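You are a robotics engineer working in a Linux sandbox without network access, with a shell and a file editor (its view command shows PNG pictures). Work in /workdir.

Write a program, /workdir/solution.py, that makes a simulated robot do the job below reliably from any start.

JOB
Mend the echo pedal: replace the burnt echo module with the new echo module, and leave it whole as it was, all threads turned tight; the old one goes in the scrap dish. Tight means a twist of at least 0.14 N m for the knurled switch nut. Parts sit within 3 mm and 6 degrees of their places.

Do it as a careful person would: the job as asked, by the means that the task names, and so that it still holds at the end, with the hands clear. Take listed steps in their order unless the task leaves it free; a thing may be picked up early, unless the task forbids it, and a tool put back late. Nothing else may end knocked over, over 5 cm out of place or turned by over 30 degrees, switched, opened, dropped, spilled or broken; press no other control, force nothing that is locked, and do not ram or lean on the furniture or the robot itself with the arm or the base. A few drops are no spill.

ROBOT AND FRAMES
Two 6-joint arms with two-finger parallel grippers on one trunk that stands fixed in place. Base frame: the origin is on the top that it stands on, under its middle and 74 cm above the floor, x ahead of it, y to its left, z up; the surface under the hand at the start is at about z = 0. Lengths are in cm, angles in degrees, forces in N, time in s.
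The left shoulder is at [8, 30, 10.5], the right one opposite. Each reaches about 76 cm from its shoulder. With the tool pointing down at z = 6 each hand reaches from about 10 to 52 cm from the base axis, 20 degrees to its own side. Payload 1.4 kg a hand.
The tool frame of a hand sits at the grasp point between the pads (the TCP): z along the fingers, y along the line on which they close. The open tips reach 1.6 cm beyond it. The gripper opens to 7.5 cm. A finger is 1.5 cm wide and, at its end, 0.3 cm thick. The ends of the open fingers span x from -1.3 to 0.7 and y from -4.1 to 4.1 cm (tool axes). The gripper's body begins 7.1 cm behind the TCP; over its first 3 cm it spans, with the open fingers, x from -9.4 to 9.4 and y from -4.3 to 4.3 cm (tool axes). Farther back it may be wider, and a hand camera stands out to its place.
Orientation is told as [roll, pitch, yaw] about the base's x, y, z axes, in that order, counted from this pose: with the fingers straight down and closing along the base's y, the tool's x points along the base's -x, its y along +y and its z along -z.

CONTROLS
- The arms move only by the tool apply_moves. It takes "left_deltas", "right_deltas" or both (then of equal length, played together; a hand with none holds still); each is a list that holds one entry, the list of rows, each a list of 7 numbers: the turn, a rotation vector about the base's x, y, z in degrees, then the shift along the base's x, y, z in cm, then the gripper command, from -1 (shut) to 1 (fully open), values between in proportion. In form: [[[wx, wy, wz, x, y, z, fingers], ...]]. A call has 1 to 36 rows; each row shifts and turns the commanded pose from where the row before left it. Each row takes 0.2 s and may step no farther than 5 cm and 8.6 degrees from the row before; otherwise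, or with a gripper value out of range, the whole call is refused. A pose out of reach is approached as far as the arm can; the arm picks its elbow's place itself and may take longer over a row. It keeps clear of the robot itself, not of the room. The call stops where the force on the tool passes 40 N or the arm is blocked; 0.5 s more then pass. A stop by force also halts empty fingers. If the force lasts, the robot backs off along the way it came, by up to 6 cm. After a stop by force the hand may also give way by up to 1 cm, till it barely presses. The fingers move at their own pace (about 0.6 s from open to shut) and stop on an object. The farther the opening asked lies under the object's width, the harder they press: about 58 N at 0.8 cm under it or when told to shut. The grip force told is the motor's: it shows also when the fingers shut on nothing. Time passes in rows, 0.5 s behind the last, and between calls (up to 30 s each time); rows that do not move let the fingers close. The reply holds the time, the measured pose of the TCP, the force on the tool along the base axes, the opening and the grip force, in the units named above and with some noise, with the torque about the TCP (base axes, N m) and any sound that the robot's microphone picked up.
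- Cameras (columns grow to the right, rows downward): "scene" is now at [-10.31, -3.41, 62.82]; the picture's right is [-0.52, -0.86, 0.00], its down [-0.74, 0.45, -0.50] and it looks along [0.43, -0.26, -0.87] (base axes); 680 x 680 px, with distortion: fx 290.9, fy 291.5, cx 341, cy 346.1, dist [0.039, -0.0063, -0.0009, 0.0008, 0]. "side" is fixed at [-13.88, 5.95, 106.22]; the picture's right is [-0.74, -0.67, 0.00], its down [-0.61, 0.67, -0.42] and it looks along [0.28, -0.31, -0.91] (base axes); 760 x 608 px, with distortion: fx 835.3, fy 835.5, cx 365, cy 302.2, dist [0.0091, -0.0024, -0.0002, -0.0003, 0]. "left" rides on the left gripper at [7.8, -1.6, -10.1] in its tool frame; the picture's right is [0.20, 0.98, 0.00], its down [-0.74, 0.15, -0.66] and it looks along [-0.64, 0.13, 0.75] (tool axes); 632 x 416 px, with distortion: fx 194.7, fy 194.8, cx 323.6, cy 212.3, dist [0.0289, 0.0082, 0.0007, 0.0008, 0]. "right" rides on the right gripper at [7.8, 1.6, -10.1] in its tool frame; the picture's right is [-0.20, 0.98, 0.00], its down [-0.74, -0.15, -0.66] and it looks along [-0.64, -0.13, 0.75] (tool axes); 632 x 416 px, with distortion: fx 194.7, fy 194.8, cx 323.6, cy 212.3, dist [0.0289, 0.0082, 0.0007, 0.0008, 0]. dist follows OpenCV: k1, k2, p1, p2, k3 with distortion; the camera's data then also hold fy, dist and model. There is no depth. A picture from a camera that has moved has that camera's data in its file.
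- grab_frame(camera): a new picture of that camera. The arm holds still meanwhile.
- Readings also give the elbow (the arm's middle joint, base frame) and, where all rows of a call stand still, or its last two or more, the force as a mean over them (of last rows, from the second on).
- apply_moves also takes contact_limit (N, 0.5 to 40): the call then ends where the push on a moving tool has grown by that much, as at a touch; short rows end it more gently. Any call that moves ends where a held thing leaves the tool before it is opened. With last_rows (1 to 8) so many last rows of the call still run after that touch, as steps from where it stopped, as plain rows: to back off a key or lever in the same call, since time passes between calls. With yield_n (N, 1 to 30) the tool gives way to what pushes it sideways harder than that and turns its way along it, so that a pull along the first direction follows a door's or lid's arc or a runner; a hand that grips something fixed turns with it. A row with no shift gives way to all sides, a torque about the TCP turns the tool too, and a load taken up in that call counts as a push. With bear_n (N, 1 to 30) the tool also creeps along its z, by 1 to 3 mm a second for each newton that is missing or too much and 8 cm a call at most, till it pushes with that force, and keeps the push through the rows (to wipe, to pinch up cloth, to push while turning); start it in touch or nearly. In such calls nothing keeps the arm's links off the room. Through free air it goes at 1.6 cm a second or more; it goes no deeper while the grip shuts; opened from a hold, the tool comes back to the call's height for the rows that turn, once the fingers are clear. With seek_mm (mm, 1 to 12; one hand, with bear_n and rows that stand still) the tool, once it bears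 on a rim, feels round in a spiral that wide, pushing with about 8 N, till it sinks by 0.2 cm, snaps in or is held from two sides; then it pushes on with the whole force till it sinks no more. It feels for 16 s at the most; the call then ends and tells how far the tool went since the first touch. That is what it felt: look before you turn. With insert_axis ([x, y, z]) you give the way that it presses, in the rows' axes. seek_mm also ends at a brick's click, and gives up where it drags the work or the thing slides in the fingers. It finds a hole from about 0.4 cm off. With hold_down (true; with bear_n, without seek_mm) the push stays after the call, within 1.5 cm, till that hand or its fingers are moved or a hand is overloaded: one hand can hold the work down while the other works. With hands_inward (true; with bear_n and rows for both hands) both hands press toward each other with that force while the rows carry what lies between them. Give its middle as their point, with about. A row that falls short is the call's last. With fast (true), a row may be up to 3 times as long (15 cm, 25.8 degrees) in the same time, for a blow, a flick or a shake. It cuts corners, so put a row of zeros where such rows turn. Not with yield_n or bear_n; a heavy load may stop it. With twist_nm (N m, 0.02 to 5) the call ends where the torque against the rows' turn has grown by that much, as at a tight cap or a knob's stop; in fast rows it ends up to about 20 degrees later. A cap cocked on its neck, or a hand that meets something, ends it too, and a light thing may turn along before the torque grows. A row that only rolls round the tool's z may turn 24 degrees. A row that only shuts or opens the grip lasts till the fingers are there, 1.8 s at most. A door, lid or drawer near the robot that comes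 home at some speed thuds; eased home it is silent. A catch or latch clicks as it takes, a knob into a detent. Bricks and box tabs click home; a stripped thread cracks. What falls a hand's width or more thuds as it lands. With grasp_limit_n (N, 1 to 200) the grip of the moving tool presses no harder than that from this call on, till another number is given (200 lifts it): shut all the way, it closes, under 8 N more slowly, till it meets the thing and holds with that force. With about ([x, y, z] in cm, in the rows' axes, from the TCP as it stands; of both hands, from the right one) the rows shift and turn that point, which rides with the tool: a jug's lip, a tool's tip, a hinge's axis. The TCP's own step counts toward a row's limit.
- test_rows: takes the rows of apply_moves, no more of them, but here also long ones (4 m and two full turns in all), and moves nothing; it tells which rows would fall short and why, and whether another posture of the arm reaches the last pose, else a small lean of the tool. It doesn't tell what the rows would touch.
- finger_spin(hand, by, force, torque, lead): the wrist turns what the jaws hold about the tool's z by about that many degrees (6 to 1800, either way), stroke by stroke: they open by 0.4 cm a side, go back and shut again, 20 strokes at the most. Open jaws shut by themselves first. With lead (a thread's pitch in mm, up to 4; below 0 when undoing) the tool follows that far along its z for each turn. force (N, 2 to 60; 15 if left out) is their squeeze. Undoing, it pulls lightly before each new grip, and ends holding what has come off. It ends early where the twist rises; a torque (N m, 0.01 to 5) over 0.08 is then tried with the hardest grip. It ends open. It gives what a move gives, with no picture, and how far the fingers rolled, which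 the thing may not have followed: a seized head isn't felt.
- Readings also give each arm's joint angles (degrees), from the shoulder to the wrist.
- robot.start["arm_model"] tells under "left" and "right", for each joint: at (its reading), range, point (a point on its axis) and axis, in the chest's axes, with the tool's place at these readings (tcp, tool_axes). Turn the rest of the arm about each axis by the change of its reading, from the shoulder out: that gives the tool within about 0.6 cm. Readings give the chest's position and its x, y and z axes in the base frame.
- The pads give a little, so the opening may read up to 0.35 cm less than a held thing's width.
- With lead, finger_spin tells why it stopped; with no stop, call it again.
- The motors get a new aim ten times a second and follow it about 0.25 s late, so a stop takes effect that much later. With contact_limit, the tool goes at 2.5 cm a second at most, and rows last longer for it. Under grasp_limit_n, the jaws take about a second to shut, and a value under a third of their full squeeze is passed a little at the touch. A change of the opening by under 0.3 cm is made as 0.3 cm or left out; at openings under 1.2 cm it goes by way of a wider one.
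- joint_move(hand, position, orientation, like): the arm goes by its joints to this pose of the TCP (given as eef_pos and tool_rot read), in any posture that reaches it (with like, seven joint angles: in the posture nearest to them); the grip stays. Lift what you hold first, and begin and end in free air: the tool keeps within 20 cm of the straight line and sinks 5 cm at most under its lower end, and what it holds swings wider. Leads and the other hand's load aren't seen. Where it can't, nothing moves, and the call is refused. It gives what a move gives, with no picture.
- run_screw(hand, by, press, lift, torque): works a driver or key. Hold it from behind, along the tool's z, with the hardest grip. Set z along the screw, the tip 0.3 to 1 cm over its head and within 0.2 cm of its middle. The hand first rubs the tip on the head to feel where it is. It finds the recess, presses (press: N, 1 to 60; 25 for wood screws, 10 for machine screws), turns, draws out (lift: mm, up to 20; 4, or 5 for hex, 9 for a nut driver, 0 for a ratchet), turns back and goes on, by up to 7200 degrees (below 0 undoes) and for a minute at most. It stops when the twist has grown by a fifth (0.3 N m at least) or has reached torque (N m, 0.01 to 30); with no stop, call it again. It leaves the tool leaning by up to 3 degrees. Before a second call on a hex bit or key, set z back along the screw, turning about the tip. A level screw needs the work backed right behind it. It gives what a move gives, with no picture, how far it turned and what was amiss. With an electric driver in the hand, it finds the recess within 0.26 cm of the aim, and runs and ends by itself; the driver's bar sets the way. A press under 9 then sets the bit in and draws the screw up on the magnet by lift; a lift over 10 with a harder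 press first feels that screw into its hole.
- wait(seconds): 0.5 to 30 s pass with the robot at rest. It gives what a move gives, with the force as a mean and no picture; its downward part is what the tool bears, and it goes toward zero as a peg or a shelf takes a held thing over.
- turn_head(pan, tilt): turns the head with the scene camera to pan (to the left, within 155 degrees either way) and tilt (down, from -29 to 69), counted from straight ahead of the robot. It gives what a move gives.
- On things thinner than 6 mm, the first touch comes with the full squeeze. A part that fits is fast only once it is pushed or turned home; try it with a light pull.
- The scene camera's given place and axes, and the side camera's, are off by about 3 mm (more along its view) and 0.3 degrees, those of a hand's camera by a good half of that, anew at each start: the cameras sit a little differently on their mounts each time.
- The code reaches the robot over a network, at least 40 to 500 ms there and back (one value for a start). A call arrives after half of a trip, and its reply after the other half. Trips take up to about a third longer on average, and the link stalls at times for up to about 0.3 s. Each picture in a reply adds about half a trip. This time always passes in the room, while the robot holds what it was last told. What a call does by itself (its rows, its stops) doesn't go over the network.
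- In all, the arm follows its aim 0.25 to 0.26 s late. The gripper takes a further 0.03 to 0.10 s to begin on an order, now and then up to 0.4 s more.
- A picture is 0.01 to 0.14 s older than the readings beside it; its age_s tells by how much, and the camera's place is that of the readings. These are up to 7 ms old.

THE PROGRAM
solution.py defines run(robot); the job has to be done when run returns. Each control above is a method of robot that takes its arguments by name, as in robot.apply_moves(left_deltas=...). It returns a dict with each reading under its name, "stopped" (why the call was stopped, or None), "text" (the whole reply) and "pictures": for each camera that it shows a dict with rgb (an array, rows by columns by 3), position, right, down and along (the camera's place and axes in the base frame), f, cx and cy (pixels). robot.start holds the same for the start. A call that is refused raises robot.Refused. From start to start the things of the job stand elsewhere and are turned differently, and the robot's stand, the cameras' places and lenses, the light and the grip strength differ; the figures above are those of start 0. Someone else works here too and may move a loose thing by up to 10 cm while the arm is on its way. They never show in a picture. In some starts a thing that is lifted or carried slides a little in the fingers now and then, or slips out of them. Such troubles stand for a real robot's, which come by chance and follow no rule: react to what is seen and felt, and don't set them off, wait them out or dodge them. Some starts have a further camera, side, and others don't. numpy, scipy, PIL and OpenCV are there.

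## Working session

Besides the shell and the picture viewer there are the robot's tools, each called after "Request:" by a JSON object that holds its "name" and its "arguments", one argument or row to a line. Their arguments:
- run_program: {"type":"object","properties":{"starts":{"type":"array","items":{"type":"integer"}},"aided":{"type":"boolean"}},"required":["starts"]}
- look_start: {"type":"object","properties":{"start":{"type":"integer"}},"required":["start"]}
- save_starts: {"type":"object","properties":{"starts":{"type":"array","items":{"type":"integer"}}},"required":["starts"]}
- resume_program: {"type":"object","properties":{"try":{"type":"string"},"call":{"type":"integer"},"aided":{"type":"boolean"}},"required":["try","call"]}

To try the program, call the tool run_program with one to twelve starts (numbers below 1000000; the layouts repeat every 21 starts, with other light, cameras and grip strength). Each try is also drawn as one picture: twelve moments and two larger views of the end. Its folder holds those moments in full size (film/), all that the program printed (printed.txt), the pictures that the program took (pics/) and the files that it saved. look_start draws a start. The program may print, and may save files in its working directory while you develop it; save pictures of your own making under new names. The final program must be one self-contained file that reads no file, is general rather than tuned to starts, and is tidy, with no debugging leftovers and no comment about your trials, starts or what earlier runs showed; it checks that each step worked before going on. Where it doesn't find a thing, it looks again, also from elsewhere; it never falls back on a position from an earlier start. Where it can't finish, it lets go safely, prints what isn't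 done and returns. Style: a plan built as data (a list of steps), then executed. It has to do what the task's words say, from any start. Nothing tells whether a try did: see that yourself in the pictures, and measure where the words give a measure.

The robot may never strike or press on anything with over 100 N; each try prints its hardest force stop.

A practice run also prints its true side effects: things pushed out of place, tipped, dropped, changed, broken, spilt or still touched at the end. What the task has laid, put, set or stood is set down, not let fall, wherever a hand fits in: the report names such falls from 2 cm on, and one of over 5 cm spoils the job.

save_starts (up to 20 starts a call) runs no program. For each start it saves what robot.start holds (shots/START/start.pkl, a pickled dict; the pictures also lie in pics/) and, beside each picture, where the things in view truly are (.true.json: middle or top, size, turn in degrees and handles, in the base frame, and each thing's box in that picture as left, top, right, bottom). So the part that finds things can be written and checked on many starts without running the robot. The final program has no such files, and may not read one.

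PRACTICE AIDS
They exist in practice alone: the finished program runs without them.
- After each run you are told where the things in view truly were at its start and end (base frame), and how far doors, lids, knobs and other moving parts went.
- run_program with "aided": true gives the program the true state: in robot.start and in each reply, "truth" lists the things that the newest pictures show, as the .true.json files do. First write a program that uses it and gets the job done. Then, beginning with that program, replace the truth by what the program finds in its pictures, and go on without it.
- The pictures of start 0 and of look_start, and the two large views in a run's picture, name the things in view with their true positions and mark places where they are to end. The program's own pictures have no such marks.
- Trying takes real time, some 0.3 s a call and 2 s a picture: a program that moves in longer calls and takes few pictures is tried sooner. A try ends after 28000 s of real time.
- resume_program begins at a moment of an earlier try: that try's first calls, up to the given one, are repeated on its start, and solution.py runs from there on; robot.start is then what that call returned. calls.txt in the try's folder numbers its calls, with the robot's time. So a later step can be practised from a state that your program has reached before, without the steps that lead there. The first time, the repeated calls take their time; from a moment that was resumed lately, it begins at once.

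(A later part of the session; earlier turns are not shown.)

```bash
cd /workdir; cat src/d_things.py src/e_rig.py
```

```text
from c_vis import *

# ---------------------------------------------------------------- the things of the job

KNOB_X, SOCKET_X, SWITCH_X = (-6.21, -3.01, 0.2), 3.1, 6.3
BOARD_Z, COVER_Z, DISH_FLOOR = 1.2, 3.7, 0.4
WOOD = np.array([0.16, -0.36])


def posts():
    """The shafts and the switch's neck, which stand out of the cover."""
    return ([Prism(circle(0.29, (x, 0)), 3.54, 4.71, (0.4, 0, 0.2)) for x in KNOB_X]
            + [Prism(circle(0.57, (SWITCH_X, 0)), 3.46, 4.48, (0.2, 0, 0.3)),
               Prism(circle(0.44, (SWITCH_X, 0)), 4.48, 5.28, (0.4, 0, 0.3))])


def board():
    """The base plate with its circuit board."""
    pieces = [Prism(rounded(15.8, 5.55), 0, 0.72, (0.4, 0, 0), 0.25),
              Prism(rounded(15.04, 4.81), 0.72, BOARD_Z, (0.7, 0, 0), 0.25),
              Prism(rounded(1.72, 1.72, at=(SWITCH_X, 0)), BOARD_Z, 3.46, (0.7, 1, 1)),
              Prism(rounded(2.68, 3.85, at=(SOCKET_X, 0)), BOARD_Z, 1.74, (0.4, 0.7, 0))]
    for x in KNOB_X:
        pieces += [Prism(circle(0.77, (x, 0)), BOARD_Z, 3.54, (1, 0, 0)),
                   Prism(circle(0.31, (x + 1.21, 1.65)), BOARD_Z, 2.21, (0.3, 0, 0.5))]
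        pieces += [Mark([(x + side, -2.1, 1.43), (x + side, -1.3, 1.43)]) for side in (-0.71, 0.71)]
    return pieces


def cover_shape(x, z):
    holes = [loop(circle(0.385, (x + at, 0)), z + 3.1, 0.5) for at in KNOB_X]
    holes.append(loop(circle(0.653, (x + SWITCH_X, 0)), z + 3.1, 0.5))
    return [Prism(rounded(16, 5.81, 0.45, (x, 0)), z, z + 3.1, (1, 0 if z else 0.7, 0.7), 0.25)] + holes


def knob_shape(x, z):
    return [Prism(circle(0.84, (x, 0)), z, z + 1.5)]


def pointer_yaw(view, frame):
    """By how much a knob's dark pointer is turned from the y axis of its frame (camera axes); 0 if unseen."""
    yaws = np.arange(-180.0, 180.0)
    lines = stack(*np.meshgrid([-0.18, 0, 0.18], np.linspace(0.3, 0.66, 7), indexing="ij"), 1.5).reshape(-1, 3)
    light = view.tints(view.project(carry(frame @ flat(yaw=yaws), lines)))[..., 2].reshape(len(yaws), 3, -1)
    dark = np.median(light[:, [0, 2]].min(1) - light[:, 1], 1)
    best = yaws[np.argmax(dark)]
    weights = np.maximum(dark - dark.max() / 2, 0) * (np.abs(wrap(yaws - best)) < 20)
    log("pointer", dark.max(), best, np.average(wrap(yaws - best), weights=weights + 1e-9))  # dev
    return best + np.average(wrap(yaws - best), weights=weights) if dark.max() > 0.2 else 0.0


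def nut_shape(x, z):
    return [Prism(circle(1.04, (x, 0)), z, z + 0.9, (0.6, 0.3, 0.3)), loop(circle(0.62, (x, 0)), z + 0.9, 0.6)]


def module_shape(x, z):
    return [Prism(rounded(2.2, 3.4, at=(x, 0)), z, z + 1.8, (1, 0.3, 0.7))]


def dish_shape(x, z):
    return [Prism(rounded(11, 9, at=(x, 0)), z, z + 1.4, (1, 0.7, 1), 0.3)]


def leaflet_shape(x, z):
    corners = [(-21, -9.65, 0), (21, -9.65, 0), (21, 5.5, 26.5), (-21, 5.5, 26.5), (-21, -9.65, 0)]
    return [Mark(np.array(corners) + [x, 0, z], pitch=0.5)]


def blocks_of(shape):
    return [piece.block() for piece in shape if isinstance(piece, Prism)]


class Thing:
    """Something on the table. Its frame has its origin under its middle; tint is its colour against the
    table's, with the leeway for it; it looks the same after a turn by period."""

    def __init__(self, name, build, size, tint=None, period=180):
        self.name, self.shape, self.size = name, build(0, 0), np.array(size, float)
        self.tint, self.period = tint, period
        self.blocks = blocks_of(self.shape)
        self.frame, self.seated, self.hand = None, False, None


class Dish(Thing):
    def __init__(self, name, tint):
        super().__init__(name, dish_shape, (11, 9, 1.4), tint)
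        walls = [rounded(11, 0.4, at=(0, 4.3 * side)) for side in (1, -1)]
        walls += [rounded(0.4, 9, at=(5.3 * side, 0)) for side in (1, -1)]
        self.blocks = blocks_of([Prism(wall, 0, 1.4) for wall in walls] + [Prism(rounded(11, 9), 0, DISH_FLOOR)])

    def holds(self, frame, margin=0.0):
        if frame is None or self.frame is None:
            return False
        return bool(np.all(np.abs(carry(inv(self.frame), frame[:3, 3])[:2]) < self.size[:2] / 2 - margin))


class Leaflet(Thing):
    def __init__(self):
        super().__init__("leaflet", leaflet_shape, (42, 19.3, 26.5))
        self.blocks = [Block(pose((0, -0.9, 12.25), turn((-29.8, 0, 0))), (21.0, 2.0, 15.3))]


class Part(Thing):
    """A part of the pedal. It is seated, held (its frame is then in the tool's axes) or lies loose.
    seat: its x and z in the pedal; clear: the lift that takes it off its seat; pinch: the height of the
    fingertips over its foot; spans: its widths for the evenly spaced turns of the hand that take it."""

    def __init__(self, name, build, size, tint, period, seat, clear, pinch, spans):
        super().__init__(name, build, size, tint, period)
        self.build, self.seat = build, flat(seat[0], 0, seat[1])
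        self.clear, self.entry, self.pinch, self.spans = clear, min(clear, 1.85), pinch, np.array(spans)
        self.seated, self.home, self.lift, self.wide = True, False, 0.0, size[0] > 4
        x, y = (np.linspace(-1, 1, 1 + int(np.ceil(s / 1.6))) * (s / 2 - 0.4) for s in self.size[:2])
        self.beads = stack(*np.meshgrid(x, y, [0.4, self.size[2] - 0.4]), 0.4).reshape(-1, 4)


class Pedal(Thing):
    """The base with the parts that are seated on it."""

    def __init__(self, parts):
        super().__init__("pedal", cover_shape, (16, 5.8, COVER_Z), parts["cover"].tint, 360)
        self.parts, self.posts, self.board = parts, posts(), board()
        self.assemble()

    def assemble(self):
        shut = self.parts["cover"].seated
        self.shape = self.posts + (self.board[:1] if shut else self.board)
        self.blocks = blocks_of(self.shape)
        self.shape = self.posts if shut else self.shape
        for part in self.parts.values():
            if part.seated and not (shut and part.seat[2, 3] == BOARD_Z):
                self.shape = self.shape + part.build(part.seat[0, 3], part.seat[2, 3] + part.lift)


def make_parts():
    parts = [Part(f"knob {k + 1}", knob_shape, (1.7, 1.7, 1.55), (-0.18, 0.21, 0.13), 360, (x, 3.8), 0.95, 0.3,
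                  [1.7] * 360) for k, x in enumerate(KNOB_X)]
    parts.append(Part("nut", nut_shape, (2.15, 2.15, 0.9), (-0.16, 0.33, 0.2), 0, (SWITCH_X, COVER_Z), 1.6, 0.22,
                      [2.15] * 360))
    parts.append(Part("cover", cover_shape, (16, 5.8, 3.1), (-0.73, 0.35, 0.38), 360, (0, 0.6), 4.7, 1.3,
                      [5.8] * 2))
    for name, tint in (("burnt module", (0.15, 0.1, 0.16)), ("new module", (0.35, -0.15, 0.3))):
        parts.append(Part(name, module_shape, (2.2, 3.4, 1.8), tint, 180, (SOCKET_X, BOARD_Z), 0.6, 0.75,
                          [3.4, 2.2] * 2))
    parts[-1].seated = False
    return {part.name: part for part in parts}
from d_things import *

# ---------------------------------------------------------------- the robot and what is known of its errors

PLAY = 0.3
PEDAL, PART, STATES = slice(26, 29), slice(29, 35), 35
FLOOR_SPREAD = spread_of(0.02, 0.02, 0.02, 0.12, 0.12, 0.12)


class Belief:
    """A Kalman estimate: for each arm six steady joint errors, six from play and the tool's length,
    then the pedal's x, y and yaw, then a step of the part that is being handled, in its own axes."""

    def __init__(self):
        self.mean = np.zeros(STATES)
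        self.cov = spread_of(*([1.8] * 6 + [PLAY] * 6 + [0.25]) * 2, *[1.0] * 9)
        self.mean[[12, 25]] = -0.25

    def drift(self, slots, travel):
        """Joints that travel lose their play's state, and their steady errors wander a little."""
        keep = np.ones(STATES)
        keep[slots[6:12]] = np.exp(-travel / 6)
        self.mean *= keep
        self.cov *= np.outer(keep, keep)
        self.cov[slots[:12], slots[:12]] += np.r_[0.0008 * travel, PLAY ** 2 * (1 - keep[slots[6:12]] ** 2)]

    def recast(self, slots, slopes, spread):
        """Lets the errors of some entries follow from all by slopes, with a spread of their own on top."""
        change = np.eye(STATES)
        change[slots] = slopes
        self.cov = change @ self.cov @ change.T
        self.cov[slots, slots] += spread

    def learn(self, slopes, spread, step, information):
        cross = self.cov @ slopes.T
        self.mean += cross @ np.linalg.solve(spread, step)
        self.cov -= cross @ information @ np.linalg.solve(np.eye(6) + spread @ information, cross.T)
        self.cov = (self.cov + self.cov.T) / 2


class Hand:
    """read: the tool's pose by the motors; command: where they aim; tool: where it is thought to be."""

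    def __init__(self, rig, side, first_slot, start):
        self.rig, self.side, self.slots = rig, side, np.arange(first_slot, first_slot + 13)
        chest = pose(start["chest position"], np.array(start["chest axes"], float).T)
        self.link = Linkage(start["arm_model"][side], chest)
        self.read, self.part, self.duty = None, None, None
        self.note(start)
        self.command, self.opening = self.read, self.width
        self.told_mount = inv(self.read) @ View(start["pictures"][side]).told
        self.mount, self.mounts = self.told_mount, []

    def note(self, reply):
        angles = Rotation.from_euler("xyz", reply[self.side + "_tool_rot"], degrees=True)
        self.arrive(pose(reply[self.side + "_eef_pos"], angles.as_matrix() @ DOWN))
        self.width = reply[self.side + "_width"]
        self.force = np.array(reply.get(self.side + "_mean force", reply[self.side + "_force"]))
        self.moment = np.array(reply[self.side + "_moment"])

    def arrive(self, read):
        if self.read is not None:
            travel = np.abs(self.link.posture(read)["q"] - self.link.posture(self.read)["q"])
            self.rig.belief.drift(self.slots, np.maximum(travel - 0.1, 0))
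        self.read = read

    def true(self, read):
        errors = self.rig.belief.mean[self.slots]
        return self.link.bend(read, errors[:6] + errors[6:12]) @ pose((0, 0, errors[12]))

    def aim(self, tool):
        errors = self.rig.belief.mean[self.slots]
        return self.link.bend(tool @ pose((0, 0, -errors[12])), -errors[:6] - errors[6:12])

    @property
    def tool(self):
        return self.true(self.read)

    def slopes(self, frame):
        """How a frame that rides on the tool steps, in its own axes, with each entry of the belief."""
        tool, out = self.tool, np.zeros((6, STATES))
        jacobian = self.link.jacobian(tool)
        steps = np.column_stack([jacobian, jacobian, np.r_[tool[:3, 2], 0, 0, 0]])
        steps[:3] += np.cross(np.radians(steps[3:].T), frame[:3, 3] - tool[:3, 3]).T
        out[:, self.slots] = np.kron(np.eye(2), frame[:3, :3].T) @ steps
        return out

    def beads(self, tools=None, width=None):
        """The arm and what it holds as spheres."""
        tools = self.tool if tools is None else tools
        beads = self.link.beads(tools, self.width if width is None else width)
        return np.concatenate([beads, placed(tools @ self.part.frame, self.part.beads)], -2) if self.part else beads

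    def fit_mount(self, view):
        """Finds the camera's place on the hand from the outline of the empty, open fingers."""
        if self.part is None and self.opening > 2.4 and self.width > self.opening - 0.2 and len(self.mounts) < 7:
            fit = fit_edges(view, finger_lines(self.width), inv(self.mount), spread_of(0.3, 0.3, 0.3, 0.1, 0.1, 0.1),
                            reaches=(8, 6, 4, 3, 2, 2), expected=inv(self.told_mount))
            log("mount", self.side, fit.match, gap(inv(fit.frame), self.told_mount))  # dev
            if fit.match > 0.75:
                self.mounts.append(gap(inv(fit.frame), self.told_mount))
                self.mount = nudge(self.told_mount, np.median(self.mounts, 0))

    def follow(self, aims, **limits):
        """Leads the command through poses, one row each; tells whether a limit on the twist ended that."""
        for first in range(0, len(aims), 36):
            rows = []
            for aim in aims[first:first + 36]:
                step, self.command = gap(aim, self.command), aim
                rows.append([*map(float, step[[3, 4, 5, 0, 1, 2]]), float(min(self.opening / 3.75 - 1, 1))])
            reply = self.rig.call("apply_moves", **{self.side + "_deltas": [rows]}, **limits)
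            if reply["stopped"] and limits and "torque" in reply["stopped"]:
                return True
            if reply["stopped"] or ("out of reach" in reply["text"] and norm(gap(aim, self.read)[:3]) > 1.5):
                self.command = self.read
                raise Trouble(f"the {self.side} hand was stopped: {reply['stopped'] or 'out of reach'}")
        return False

    def glide(self, goals, pace=2.5):
        """Moves through free air along straight lines to true poses, at pace cm a row."""
        corners = np.array([self.link.coordinates(tool) for tool in [self.true(self.command), *goals]])
        points = []
        for a, b in zip(corners, corners[1:]):
            count = int(np.ceil(max(norm(b[:3] - a[:3]) / pace, (norm(b[3:5] - a[3:5]) + abs(b[5] - a[5])) / 7.5)))
            points += list(np.linspace(a, b, count + 1)[1:])
        if points:
            self.follow(self.aim(tool_at(points)))
        self.command = self.read

    def settle(self, goal, tolerance=0.05, rounds=4):
        """Works off what is left between the tool and a goal in free air."""
        for _ in range(rounds):
            step = gap(self.aim(goal), self.read)
            if norm(step[:3]) < tolerance and norm(step[3:]) < 14 * tolerance + 0.2:
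                break
            self.shift(0.85 * step, int(max(norm(step[:3]) / 1.0, norm(step[3:]) / 5)) + 1)
            self.command = self.read
        log("settled", self.side, gap(goal, self.tool))  # dev

    def shift(self, step, rows=1):
        """Steps the command on, wherever the tool is; for moves in touch with something."""
        step = np.r_[step, np.zeros(6 - len(step))]
        self.follow(nudge(self.command, np.outer(np.arange(1, rows + 1) / rows, step)))

    def ease(self):
        """Brings the command back to the tool, so that it no longer presses."""
        for _ in range(3):
            lead = gap(self.read, self.command)
            if norm(lead[:3]) > 0.3 or norm(lead[3:]) > 2:
                angles = self.link.posture(self.command)["q"] - self.link.posture(self.read)["q"]
                shares = np.linspace(1, 0, int(max(norm(lead[:3]) / 1.0, norm(lead[3:]) / 3)) + 2)[1:]
                self.follow([self.link.bend(self.read, share * angles) for share in shares])
        self.command = self.read

    def press(self, force):
        """Leads the command on so that the tool, which is in touch, pushes down with a force."""
        self.follow([self.link.lead_for(self.read, -f * UP) for f in [*np.arange(3, force, 2.5), force, force, force]])

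    def touch_down(self, depth):
        """Goes down by about depth until something bears the tool; tells whether anything did."""
        self.shift((0, 0, -depth - 0.3), 2 + int(depth / 0.2))
        for _ in range(8):
            log("touch", self.side, gap(self.read, self.command), self.force)  # dev
            if self.read[2, 3] - self.command[2, 3] > 0.4:
                return True
            self.shift((0, 0, -0.3), 2)
        return False

    def rise(self, height):
        self.ease()
        self.shift((0, 0, height), 1 + int(height / 0.6))
        self.command = self.read

    def grip(self, opening):
        self.opening = opening
        self.follow([self.command])


class Rig:
    def __init__(self, robot):
        self.robot, self.belief = robot, Belief()
        self.hands = [Hand(self, side, 13 * k, robot.start) for k, side in enumerate(("left", "right"))]
        self.heard = ""

    def other(self, hand):
        return self.hands[hand is self.hands[0]]

    def call(self, control, **arguments):
        try:
            reply = getattr(self.robot, control)(**arguments)
        except self.robot.Refused as refusal:
            raise Trouble(f"{control} was refused: {refusal}") from refusal
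        if "left_eef_pos" in reply:
            for hand in self.hands:
                hand.note(reply)
                if reply["stopped"]:
                    hand.command = hand.read
        self.heard += "".join(line for line in reply["text"].splitlines() if line.startswith("heard"))
        return reply
```

```bash
cd /workdir; cat src/f_bench.py src/g_plan.py
```

```text
from e_rig import *

# ---------------------------------------------------------------- the bench: looking, finding and free room

CELL, GRID_CORNER = 0.25, np.array([1.0, -62.0])
GRID = stack(*np.meshgrid(np.arange(180), np.arange(496), indexing="ij")) * CELL + GRID_CORNER
CLUTTER_HEIGHT = 5.0
LOOSE_SPREAD = spread_of(0.5, 0.5, 0.02, 0.3, 0.3, 8.0)
GRIP_SPREAD = spread_of(0.1, 0.03, 0.03, 0.5, 1.0, 1.0)
PEDAL_LEEWAY = ((0.02, 0.02, 0.1), (0.3, 0.3, 2.0), (1.5, 1.5, 8.0))
LOOSE_LEEWAY = ((0.02, 0.02, 0, 0, 0, 0.5), (1.0, 1.0, 0, 0, 0, 10.0))
HELD_LEEWAY = ((0.03, 0.03, 0.02, 0.3, 0.3, 0.3), (0.25, 0.25, 0.25, 5.0, 5.0, 3.0))
SEAT_SPREAD = spread_of(0.04, 0.04, 0.3, 0.3, 0.3, 0.3)
FIXED_CAMERA_SPREAD = spread_of(1.0, 1.0, 0.5, 0.5, 0.5, 6.0)


def cells(points):
    index = np.round((points[..., :2] - GRID_CORNER) / CELL).astype(int)
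    return tuple(np.moveaxis(np.clip(index, 0, np.array(GRID.shape[:2]) - 1), -1, 0))


def distances(mask):
    """For each cell, the distance (cm) to the nearest one of the mask."""
    return np.minimum(cv2.distanceTransform((~mask).astype(np.uint8), cv2.DIST_L2, 5), 400) * CELL


class Sight:
    """A picture, with the arms as they stood in it."""

    def __init__(self, rig, name, picture=None):
        self.view = View(picture or rig.call("grab_frame", camera=name)["pictures"][name])
        self.hand = next((hand for hand in rig.hands if hand.side == name), None)
        self.arms = Balls(np.vstack([hand.link.beads(hand.tool, hand.width) for hand in rig.hands if hand is not self.hand]))
        if self.hand:
            self.hand.arrive(self.view.told @ inv(self.hand.told_mount))
            self.hand.fit_mount(self.view)
            self.fingers = [(solid, inv(self.hand.mount), 0.12) for solid in gripper(self.hand.width)]

    @property
    def camera(self):
        return self.hand.tool @ self.hand.mount if self.hand else self.view.told


class Bench:
    def __init__(self, rig):
        self.rig, self.belief, self.parts = rig, rig.belief, make_parts()
        self.pedal, self.leaflet = Pedal(self.parts), Leaflet()
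        self.spares, self.scrap = Dish("spares dish", (-0.37, 0.55, 0.22)), Dish("scrap dish", (0.37, 0.29, 0.2))
        self.fixtures = blocks_of([Prism(circle(5.5), 0, 4), Prism(circle(3.6), 0, 14)]
                                  + [Prism(circle(4.2, hand.link.base[:2]), 0, 8) for hand in rig.hands])
        self.attended = None
        self.chart([])

    # what stands where

    def frame_of(self, thing):
        if thing is self.pedal:
            return None if thing.frame is None else flat(*np.insert(self.belief.mean[PEDAL], 2, 0))
        if thing.hand:
            return thing.hand.tool @ thing.frame
        return raised(self.frame_of(self.pedal) @ thing.seat, thing.lift) if thing.seated else thing.frame

    def obstacles(self, without=()):
        """The frame and the blocks of each thing that stands on the table."""
        things = [self.leaflet, self.spares, self.scrap, self.pedal]
        things += [part for part in self.parts.values() if not part.hand and (self.pedal.frame is not None)]
        known = [(self.frame_of(thing), thing.blocks) for thing in things if thing not in without]
        return [(np.eye(4), self.fixtures)] + [entry for entry in known if entry[0] is not None]

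    def room(self, beads, without=()):
        """Each sphere's distance, up to 4 cm, from the table and all that is on it."""
        points, radii = beads[..., :3].reshape(-1, 3), beads[..., 3].ravel()
        over_clutter = np.hypot(self.from_clutter[cells(points)], np.maximum(points[:, 2] - CLUTTER_HEIGHT, 0))
        room = np.minimum(np.minimum(points[:, 2], over_clutter) - radii, 4.0)
        for frame, blocks in self.obstacles(without):
            local, corners = carry(inv(frame), points), np.vstack([block.corners for block in blocks])
            outside = np.maximum(corners.min(0) - local, local - corners.max(0)).max(1)
            near = np.flatnonzero(outside - radii < room)
            for block in blocks if len(near) else ():
                room[near] = np.minimum(room[near], block.distance(local[near]) - radii[near])
        return room.reshape(beads.shape[:-1])

    def support(self, frame):
        """The height of what a part at this place stands on."""
        return DISH_FLOOR if self.spares.holds(frame) or self.scrap.holds(frame) else 0.0

    # looking

    def blockers(self, sight, thing=None, grow=0.0):
        """What may hide a thing in a sight."""
        back, own = inv(sight.camera), [thing]
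        own += [part for part in self.parts.values() if part.seated and thing is self.pedal]
        found = [(sight.arms, back, 0.3 + grow)]
        found += [(block, back @ frame, grow) for frame, blocks in self.obstacles(own) for block in blocks]
        for held in [part for part in self.parts.values() if part.hand and part is not thing]:
            found += [(block, back @ self.frame_of(held), 0.1) for block in held.blocks]
        return found + (sight.fingers if sight.hand else [])

    def survey_map(self, sight, height, thing=None, grow=0.0):
        """The table's cells as a sight shows them at a height: tints against the wood's, and which are seen."""
        points = carry(inv(sight.camera), stack(*np.moveaxis(GRID, -1, 0), height))
        pixels = sight.view.project(points)
        coarse = points[::2, ::2]
        seen = unhidden(coarse.reshape(-1, 3), self.blockers(sight, thing, grow)).reshape(coarse.shape[:2])
        seen = seen.repeat(2, 0).repeat(2, 1) & sight.view.inside(pixels) & (points[..., 2] > 0.4 * norm(points, -1))
        tints = sight.view.tints(pixels)[..., :2]
        wood = seen & (norm(tints - WOOD, -1) < 0.25) & (GRID[..., 0] < 30)
        return tints - (np.median(tints[wood], 0) if wood.sum() > 200 else WOOD), seen

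    def chart(self, sights):
        """Maps what fixed cameras show of bare table and of other people's things."""
        self.wood, known = np.zeros((2,) + GRID.shape[:2], bool)
        for sight in sights:
            tints, seen = self.survey_map(sight, 0.0, grow=0.8)
            self.wood |= seen & (norm(cv2.GaussianBlur(tints, (0, 0), 1.0), -1) < 0.13)
            known |= seen
        clutter = cv2.morphologyEx((known & ~self.wood).astype(np.uint8), cv2.MORPH_OPEN, np.ones((7, 7), np.uint8))
        self.from_clutter = distances(clutter.astype(bool) & (GRID[..., 0] > 12))

    def spot(self, sight, thing):
        """Looks all over a sight for a thing, by its colour and then by its edges; tells if it was found."""
        tints, seen = self.survey_map(sight, 0.8 * thing.size[2], thing)
        mask = (seen & (norm(tints - thing.tint[:2], -1) < thing.tint[2])).astype(np.uint8)
        count, labels = cv2.connectedComponents(cv2.morphologyEx(mask, cv2.MORPH_CLOSE, np.ones((3, 3), np.uint8)))
        shares = np.bincount(labels.ravel(), minlength=count)[1:] * CELL ** 2 / thing.size[:2].prod()
        back, blockers, fits = inv(sight.camera), self.blockers(sight, thing), []
        spread = FIXED_CAMERA_SPREAD + (spread_of(0, 0, 0.5, 2, 2, 0) if sight.hand else 0)
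        for label in [k + 1 for k in np.argsort(np.abs(np.log(shares)))[:4] if 0.3 < shares[k] < 3.5]:
            (x, y), (length, width), yaw = cv2.minAreaRect(GRID[labels == label].astype(np.float32))
            step = 90 if np.ptp(thing.size[:2]) < 3 else 180
            yaw += 90 * (width > length)
            for yaw in np.arange(yaw, yaw + thing.period, step) if np.ptp(thing.size[:2]) else [yaw]:
                frame = flat(x, y, self.support(flat(x, y)) if isinstance(thing, Part) else 0, yaw)
                fits.append(search(sight.view, thing.shape, back @ frame, 0.7 + 0.12 * thing.size[0],
                                   20 * bool(np.ptp(thing.size[:2])), spread, blockers, 2))
        top = stack(*np.meshgrid(*[np.linspace(-0.4, 0.4, 7)] * 2), 0).reshape(-1, 3) * thing.size
        fits = [fit for fit in fits if fit.match > 0.65 and self.in_view(fit, thing) > 0.55
                and mask[cells(carry(sight.camera @ fit.frame, top))].mean() > 0.3]
        log("spot", thing.name, [(f.match, f.seen, (sight.camera @ f.frame)[:3, 3]) for f in fits])  # dev
        if fits:
            frame = sight.camera @ max(fits, key=lambda fit: fit.match * fit.seen).frame
            heading = 0.0 if self.pedal.frame is None else yaw_of(self.pedal.frame) - yaw_of(frame)
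            self.put(thing, frame @ flat(yaw=180 * (thing.period == 180 and abs(wrap(heading)) > 90)))
        return bool(fits)

    def spot_leaflet(self, sight):
        self.leaflet.frame = None
        back, blockers = inv(sight.camera), self.blockers(sight, self.leaflet)
        fits = [search(sight.view, self.leaflet.shape, back @ flat(42, y, 0, -90), (6, 8), 20,
                       FIXED_CAMERA_SPREAD, blockers) for y in range(-40, 41, 10)]
        fit = max(fits, key=lambda fit: fit.match * np.sqrt(fit.seen))
        log("leaflet", fit.match, fit.seen, (sight.camera @ fit.frame)[:3, 3])  # dev
        if fit.match > 0.55:
            self.put(self.leaflet, sight.camera @ fit.frame)
        return fit.match > 0.55

    @staticmethod
    def in_view(fit, thing):
        return fit.seen / max(visible_edges(thing.shape, fit.frame)[2].sum(), 1)

    def put(self, thing, frame):
        thing.frame = flat(*frame[:2, 3], self.support(frame) if isinstance(thing, Part) else 0, yaw_of(frame))
        if thing is self.pedal:
            self.belief.mean[PEDAL] = *frame[:2, 3], yaw_of(frame)
            self.belief.recast(PEDAL, 0, spread_of(0.6, 0.6, 2.0))

    def slopes_of(self, thing):
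        """How a thing's frame steps, in its own axes, with each entry of the belief."""
        frame, slopes = self.frame_of(thing), np.zeros((6, STATES))
        if thing is self.pedal or thing.seated:
            slopes[:2, PEDAL] = np.c_[frame[:2, :2].T, [0, 0 if thing is self.pedal else np.radians(thing.seat[0, 3])]]
            slopes[5, PEDAL] = 0, 0, 1
            return slopes
        slopes[:, PART] = np.eye(6)
        return slopes + thing.hand.slopes(frame) if thing.hand else slopes

    def attend(self, part, spread):
        """Makes a loose part the one whose place the belief holds."""
        self.attended = part
        self.belief.recast(PART, 0, spread)

    def measure(self, sight, thing):
        """Fits the pedal or the attended part near where it is expected in a hand's picture, and learns from
        that where it and the hands are; tells whether it was found."""
        frame = self.frame_of(thing)
        slopes = self.slopes_of(thing) - sight.hand.slopes(frame)
        spread = slopes @ self.belief.cov @ slopes.T + FLOOR_SPREAD
        start = expected = inv(sight.camera) @ frame
        sigma, blockers = np.sqrt(np.diag(spread)), self.blockers(sight, thing)
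        if sigma[:2].max() > 0.2:
            swing = 2.5 * sigma[5] * bool(np.ptp(thing.size[:2]))
            start = search(sight.view, thing.shape, expected, 2.5 * sigma[:2].max(), swing, spread, blockers).frame
        fit = fit_edges(sight.view, thing.shape, start, spread, blockers, (5, 4, 3, 2, 2, 2), expected)
        step = own_gap(fit.frame, expected)
        surprise = step @ np.linalg.solve(spread, step)
        log("measure", sight.hand.side, thing.name, fit.match, int(fit.seen), surprise, step, sigma)  # dev
        trace(sight, thing, fit, blockers)  # dev
        if fit.match < 0.6 or fit.seen < 5 * thing.size[0] or surprise > 45:
            return False
        self.belief.learn(slopes, spread, step, fit.information / 3)
        if self.attended:
            self.attended.frame = self.attended.frame @ nudge(np.eye(4), self.belief.mean[PART])
        self.belief.mean[PART] = 0
        return True

    def see(self, sight, thing):
        """Tells whether a thing was seen; it is sought ever farther from where it was."""
        slots = PEDAL if thing is self.pedal else PART
        before = self.belief.cov.copy()
        for sigmas in PEDAL_LEEWAY if thing is self.pedal else HELD_LEEWAY if thing.hand else LOOSE_LEEWAY:
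            self.belief.cov[slots, slots] += spread_of(*sigmas)
            if self.measure(sight, thing):
                if thing.name.startswith("knob"):
                    thing.frame = thing.frame @ flat(yaw=pointer_yaw(sight.view, inv(sight.camera) @ self.frame_of(thing)))
                return True
        self.belief.cov = before
        return False

    def gauge(self, sight, part):
        """Measures how high a part stands on its seat; tells whether it is there."""
        seat = inv(sight.camera) @ self.frame_of(self.pedal) @ part.seat
        fit = max((fit_edges(sight.view, part.shape, seat @ flat(z=lift), SEAT_SPREAD, self.blockers(sight, part),
                             (3, 2, 2)) for lift in np.arange(0, part.entry, 0.25)), key=lambda fit: fit.match)
        log("gauge", part.name, fit.match, fit.seen, own_gap(fit.frame, seat), "was", part.lift)  # dev
        trace(sight, part, fit, self.blockers(sight, part))  # dev
        if fit.match > 0.6:
            self.reseat(part, True, max(own_gap(fit.frame, seat)[2], 0.0))
        return fit.match > 0.6

    # changes

    def attach(self, part, hand, grasp):
        """Notes that the fingers have shut on a part, which centres it and lays it along the pads."""
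        frame = self.frame_of(part)
        axes = np.kron(np.eye(2), turn((0, 0, yaw_of(grasp) - 180)))
        kept = axes @ np.diag([1, 0, 1, 0, 1, len(part.spans) > 4]) @ axes.T
        self.belief.recast(PART, kept @ (self.slopes_of(part) - hand.slopes(frame)), axes @ GRIP_SPREAD @ axes.T)
        part.frame = inv(grasp) @ nudge(np.eye(4), kept @ own_gap(inv(hand.tool) @ frame, inv(grasp)))
        part.hand, hand.part, self.attended = hand, part, part
        self.reseat(part, False)

    def detach(self, part, seated=False):
        self.put(part, self.frame_of(part))
        part.hand.part, part.hand, self.attended = None, None, None
        self.reseat(part, seated)

    def lose(self, thing):
        """Notes that a thing's place is no longer known."""
        if thing.hand:
            self.detach(thing)
        elif thing.seated:
            self.reseat(thing, False)
        thing.frame, self.attended = None, None if thing is self.attended else self.attended

    def reseat(self, part, seated, lift=0.0):
        part.seated, part.lift = seated, lift
        self.pedal.assemble()
from f_bench import *

# ---------------------------------------------------------------- choosing poses and ways

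IMPOSSIBLE = 30.0
PAD = 0.6
TIP_CORNERS = np.array([(x, y, TIP) for x in (0.7, -0.46) for y in (0.27, -0.27)])
CHANCE = np.random.default_rng(0)


def crowding(margin, scale):
    """A cost that fades as a margin grows, and is forbidding below zero."""
    return np.where(margin > 0, np.exp(-np.maximum(margin, 0) / scale), IMPOSSIBLE - 3 * margin / scale)


def minimise(cost, low, high, count=600, rounds=6):
    """The best of random tries within bounds, drawn ever closer round the good ones; and its cost."""
    low, high = np.array(low, float), np.array(high, float)
    tries = CHANCE.uniform(low, high, (2 * count, len(low)))
    costs = cost(*tries.T)
    for k in range(rounds):
        best = np.argsort(costs)[:max(count // (8 << k), 4)]
        fresh = tries[CHANCE.choice(best, count // 2)]
        fresh = np.clip(fresh + CHANCE.normal(0, 0.1 * 0.65 ** k, fresh.shape) * (high - low), low, high)
        tries, costs = np.vstack([tries[best], fresh]), np.r_[costs[best], cost(*fresh.T)]
    return tries[np.argmin(costs)], costs.min()


def grasp_of(part, yaw, pitch, along=0.0):
    """The tool's pose in a part's axes, and the width that it shuts on."""
    choice = np.round(np.asarray(yaw) / 360 * len(part.spans)).astype(int) % len(part.spans)
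    tool = pose(rotation=turn(stack(0, pitch, 0)) @ DOWN) @ pose((0, 0, PAD - TIP))
    height = part.pinch - carry(tool, TIP_CORNERS)[..., 2].min(-1)
    return flat(along, 0, height, choice * 360 / len(part.spans)) @ tool, part.spans[choice]


def fingertip_on(x, y, z, lean_x, lean_y, spin):
    """The pose at which the shut fingers touch a level surface at a point."""
    tool = tool_at(stack(0, 0, 0, lean_x, lean_y, spin))
    corners = carry(tool, TIP_CORNERS)
    middle = corners.mean(-2)
    return flat(x - middle[..., 0], y - middle[..., 1], z - corners[..., 2].min(-1)) @ tool


def opening_for(part, span):
    return np.minimum(span + (1.7 if part.wide else 0.9), 7.5)


class Planner:
    def __init__(self, bench):
        self.bench, self.rig, self.pedal = bench, bench.rig, bench.pedal

    def strain(self, hand, tools, width, without=()):
        """A cost for the nearness of joint stops and of things at each of the poses."""
        room = self.bench.room(hand.link.beads(tools, width), without)
        return (2 * crowding(hand.link.freedom(hand.aim(tools)) - 4, 6)
                + crowding(room[..., :SLIM_BEADS].min(-1), 0.05) + 0.3 * np.exp(-room[..., :SLIM_BEADS].clip(0) / 0.15).sum(-1)
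                + 2 * crowding(room[..., SLIM_BEADS:].min(-1) - 0.5, 0.7))

    def best_hand(self, cost, low, high, count=200, rounds=4):
        """The hand and the numbers that suit a cost best; no hand if nothing does."""
        options = [(*minimise(lambda *a: cost(hand, *a), low, high, count, rounds), hand) for hand in self.rig.hands]
        choice, value, hand = min(options, key=lambda option: option[1])
        log("best", hand.side, choice, value)  # dev
        return (hand if value < IMPOSSIBLE else None), choice

    def grasp_strain(self, hand, part, frames, yaw, pitch, along):
        grasp, span = grasp_of(part, yaw, pitch, along)
        cost = (pitch / 22) ** 2 + (along / 4) ** 2
        for frame in frames:
            cost = cost + self.strain(hand, frame @ grasp, opening_for(part, span), [part])
            cost = cost + crowding(hand.link.freedom(hand.aim(raised(frame @ grasp, 3 + part.clear))) - 4, 4)
        return cost

    def grasp(self, part, frames):
        """The hand, grasp and span that suit a part at all of these frames, or None."""
        limits = np.array([180, 35, max(part.size[0] / 2 - 4.5, 0)])
        hand, choice = self.best_hand(lambda hand, *a: self.grasp_strain(hand, part, frames, *a), -limits, limits)
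        return hand and (hand, *grasp_of(part, *choice))

    def hold_strain(self, holder, tools, width, x, y, lean_x, lean_y, spin):
        """The same cost for a hand that holds the pedal down while the other passes through tools."""
        top = COVER_Z if self.bench.parts["cover"].seated else BOARD_Z
        hold = self.bench.frame_of(self.pedal) @ fingertip_on(x, y, top, lean_x, lean_y, spin)
        worker = self.rig.other(holder)
        own, read = holder.link.beads(hold, 0.0)[:, 18:], holder.link.beads(holder.aim(hold), 0.0)[:, 18:]
        apart = np.min([np.minimum(bead_gap(own, worker.link.beads(tool, width)[:, 10:]),
                                   bead_gap(read, worker.link.beads(worker.aim(tool), width)[:, 18:]))
                        for tool in tools], 0)
        lean = np.hypot(lean_x, lean_y)
        return (self.strain(holder, raised(hold, 0.45), 0.3) + 4 * crowding(apart - 1.3, 0.7) + (lean / 35) ** 4
                + crowding(holder.link.freedom(holder.aim(raised(hold, 4))) - 4, 4) + (y / 2) ** 4), hold

    def pair(self, cost, low, high):
        """The worker and the numbers that suit a cost of both hands best."""
        low, high = [*low, -7.1, -1.9, -45, -45, -180], [*high, 7.1, 1.9, 45, 45, 180]
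        for count in (600, 2000):
            hand, choice = self.best_hand(lambda *a: cost(*a)[0], low, high, count, 8)
            if hand:
                return hand, choice[:-5], inv(self.bench.frame_of(self.pedal)) @ cost(hand, *choice[:, None])[1][0]
        raise Trouble("no way to bring both hands to the pedal")

    def pull(self, part):
        """The worker, its grasp and span, and the other hand's pose on the pedal, for pulling a part off."""
        frame, at = self.bench.frame_of(part), part.seat[0, 3]

        def cost(hand, yaw, pitch, x, y, *lean):
            grasp, span = grasp_of(part, yaw, pitch)
            tools = [raised(frame @ grasp, height) for height in (0, 4)]
            strain, hold = self.hold_strain(self.rig.other(hand), tools, opening_for(part, span), x, y, *lean)
            lever = np.max([(8 - at) / (8 - x), (8 + at) / (8 + x), 2.8 / (2.8 - np.abs(y))], 0)
            return strain + self.grasp_strain(hand, part, [frame], yaw, pitch, 0.0) + 1.2 * lever ** 2, hold

        hand, choice, hold = self.pair(cost, (-180, -35), (180, 35))
        return hand, *grasp_of(part, *choice), hold

    def screwing(self, nut):
        """The worker, the least and most yaw of its strokes in the nut's seat, and the other hand's pose."""
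        frame = self.bench.frame_of(self.pedal) @ nut.seat

        def cost(hand, middle, sweep, *holding):
            grasps = [grasp_of(nut, middle + share * sweep, 0 * middle) for share in np.linspace(-0.5, 0.5, 5)]
            tools, width = [frame @ grasp for grasp, _ in grasps], opening_for(nut, nut.spans[0])
            lifted = [raised(tool, 3.5) for tool in tools]
            strain, hold = self.hold_strain(self.rig.other(hand), tools + lifted, width, *holding)
            rolls = [hand.link.posture(tool)["q"][:, 5] for tool in (tools[0], tools[-1])]
            strain += np.max([self.strain(hand, raised(tool, 0.3), width, [nut]) for tool in tools], 0)
            return strain + IMPOSSIBLE * (np.abs(np.abs(rolls[1] - rolls[0]) - sweep) > 30) + 500 / sweep, hold

        hand, (middle, sweep), hold = self.pair(cost, (-180, 60), (180, 160))
        return hand, middle - sweep / 2, middle + sweep / 2, hold

    def pushing(self, part):
        """The hand, and its pose in the pedal's axes, for pushing on the top of a seated part."""
        def push(*lean):
            return fingertip_on(part.seat[0, 3], 0, part.seat[2, 3] + part.size[2], *lean)

        def cost(hand, *lean):
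            tools = self.bench.frame_of(self.pedal) @ push(*lean)
            lifted = crowding(hand.link.freedom(hand.aim(raised(tools, 4))) - 4, 4)
            return self.strain(hand, raised(tools, 0.1), 0.3, [part]) + lifted + (np.hypot(*lean[:2]) / 12) ** 2

        hand, lean = self.best_hand(cost, (-35, -35, -180), (35, 35, 180))
        if hand is None:
            raise Trouble(f"no hand can push on the {part.name}")
        return hand, push(*lean)

    def viewpoint(self, hand, thing, width, liking):
        """A pose from which a hand's camera sees a thing from near by. liking: a further cost of the tool's
        poses and the camera's places in the thing's axes."""
        frame = self.bench.frame_of(thing)
        corners = carry(frame, stack(*np.meshgrid([-3, -1, 1, 3], [-3, 3], [1, 9])).reshape(-1, 3) * thing.size / 6)
        fingers = [(solid, inv(hand.mount), 0.3) for solid in gripper(width)]

        def cost(*numbers):
            tools = flat(*frame[:2, 3]) @ tool_at(stack(*numbers))
            points = carry(inv(tools @ hand.mount), corners)
            seen = unhidden(points.reshape(-1, 3), fingers).reshape(points.shape[:2])
            seen &= np.all(np.abs(points[..., :2]) < points[..., 2:] * [1.35, 0.9], -1)
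            return (8 * (1 - seen.mean(1)) + norm(points, -1).mean(1) / 4 + self.strain(hand, raised(tools, -1), width)
                    + liking(tools, (inv(frame) @ tools @ hand.mount)[:, :3, 3]))

        choice, value = minimise(cost, (-22, -22, 4, -40, -40, -180), (22, 22, 14, 40, 40, 180), 500, 8)
        log("viewpoint", hand.side, choice, value)  # dev
        if value > IMPOSSIBLE:
            raise Trouble(f"the {hand.side} hand cannot get a view of the {thing.name}")
        return flat(*frame[:2, 3]) @ tool_at(choice)

    def overlook(self, hand, thing, roll):
        """A view from well above, with the wrist near a roll."""
        def liking(tools, eyes):
            room = self.bench.room(hand.link.beads(tools, 4.5)).min(-1)
            return (((hand.link.posture(tools)["q"][:, 5] - roll) / 20) ** 2 + (tilt_of(tools @ pose(rotation=DOWN)) / 20) ** 2
                    + norm(tools[:, :2, 3] - self.bench.frame_of(thing)[:2, 3], 1) / 5 + crowding(room - 3.0, 0.3))

        return self.viewpoint(hand, thing, 4.5, liking)

    def free_room(self, part):
        """For each cell, the distance to the nearest place that is not known to be bare table."""
        points = stack(*np.moveaxis(GRID[::2, ::2], -1, 0), 0.5, 0)
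        taken = self.bench.room(points, [part]) < 0.25
        wood = cv2.morphologyEx(self.bench.wood.astype(np.uint8), cv2.MORPH_CLOSE, np.ones((5, 5), np.uint8))
        return distances(taken.repeat(2, 0).repeat(2, 1) | (wood == 0))

    def place(self, hand, part, low, high, liking):
        """Where to set a held part down: liking gives the frames and own costs for x, y and yaw."""
        def cost(*numbers):
            frames, own = liking(*numbers)
            tools, width = frames @ inv(part.frame), opening_for(part, hand.width)
            lifted = crowding(hand.link.freedom(hand.aim(raised(tools, 4))) - 4, 4)
            return own + self.strain(hand, raised(tools, 0.1), width) + lifted

        choice, value = minimise(cost, low, high)
        log("place", part.name, choice, value)  # dev
        return liking(*choice[:, None])[0][0] if value < IMPOSSIBLE else None

    def parking(self, hand, part, next_place):
        """A bare spot for a held part, near where it goes next."""
        free, reach = self.free_room(part), 1.0 if part.wide else 1.7
        tool_yaw = hand.link.coordinates(hand.tool)[5] - yaw_of(self.bench.frame_of(part))

        def liking(x, y, yaw):
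            frames = flat(x, y, 0, yaw - tool_yaw)
            room = free[cells(carry(frames, part.beads[:, :3]))].min(-1) - 0.4
            own = 3 * crowding(room - reach, 0.8) + norm(frames[:, :2, 3] - next_place[:2, 3], 1) / 8
            return frames, own + (wrap(yaw - tool_yaw - yaw_of(next_place), part.period or 1) / 90) ** 2

        return self.place(hand, part, (7, -55, -180), (38, 55, 180), liking)

    def in_dish(self, hand, part, dish):
        def liking(x, y, yaw):
            return dish.frame @ flat(x, y, DISH_FLOOR, yaw), (x / 2) ** 2 + (y / 1.5) ** 2

        return self.place(hand, part, (-2.2, -1.2, -180), (2.2, 1.2, 180), liking)

    def route(self, hand, goal, width):
        """Corners of a way through free air to a goal."""
        start, end = hand.link.coordinates(hand.tool), hand.link.coordinates(goal)
        other = self.rig.other(hand).beads()[10:]
        scale = np.array([1, 1, 1, 0.15, 0.15, 0.12])
        steps = int(np.clip(norm((end - start) * scale) / 2.5, 5, 22))

        def corners(height, x, y, share):
            first, last = (stack(*point[:2], np.maximum(point[2], height), *point[3:]) for point in (start, end))
            middle = (first + last) / 2 + stack(x, y, 0, *np.outer(end[3:] - start[3:], share))
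            return np.stack(np.broadcast_arrays(start, first, middle, last, end), 1)

        def margins(points):
            tools = tool_at(points)
            beads = hand.beads(tools, width)
            return np.stack([self.bench.room(beads).min(-1), bead_gap(beads[..., 10:, :], other) / 2,
                             hand.link.freedom(hand.aim(tools)) / 4], -1)

        at_ends = margins(np.array([start, end]))

        def cost(*numbers):
            way = corners(*numbers)
            points = np.concatenate([np.linspace(way[:, k], way[:, k + 1], count + 1, axis=1)[:, 1:]
                                     for k, count in enumerate((2, steps, steps, 2))], 1)
            wanted = np.minimum(*(margin + 0.15 * norm((points - point) * scale, -1)[..., None] - 0.15
                                  for margin, point in zip(at_ends, (start, end))))
            short = (np.minimum(wanted, 1.3) - margins(points)).max((1, 2)).clip(0)
            length = norm(np.diff(way, axis=1) * scale, -1).sum(1)
            return 40 * short + length / 30 + way[:, 2, 2] * (0.3 if hand.part else 0.02), short

        heights = np.arange(min(start[2], end[2]), 18.5, 1.0)
        numbers = stack(heights, 0, 0, 0)
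        costs, short = cost(*numbers.T)
        choice = numbers[np.argmin(costs)]
        if short[np.argmin(costs)] > 0.1:
            detour, value = minimise(lambda *a: cost(*a)[0], (heights[0], -18, -18, -0.5), (18, 18, 18, 0.5), 60, 4)
            choice = detour if value < costs.min() else choice
        short = cost(*choice[:, None])[1][0]
        log("route", hand.side, choice, short)  # dev
        return tool_at(corners(*choice[:, None])[0, 1:]) if short < 0.6 else None
```

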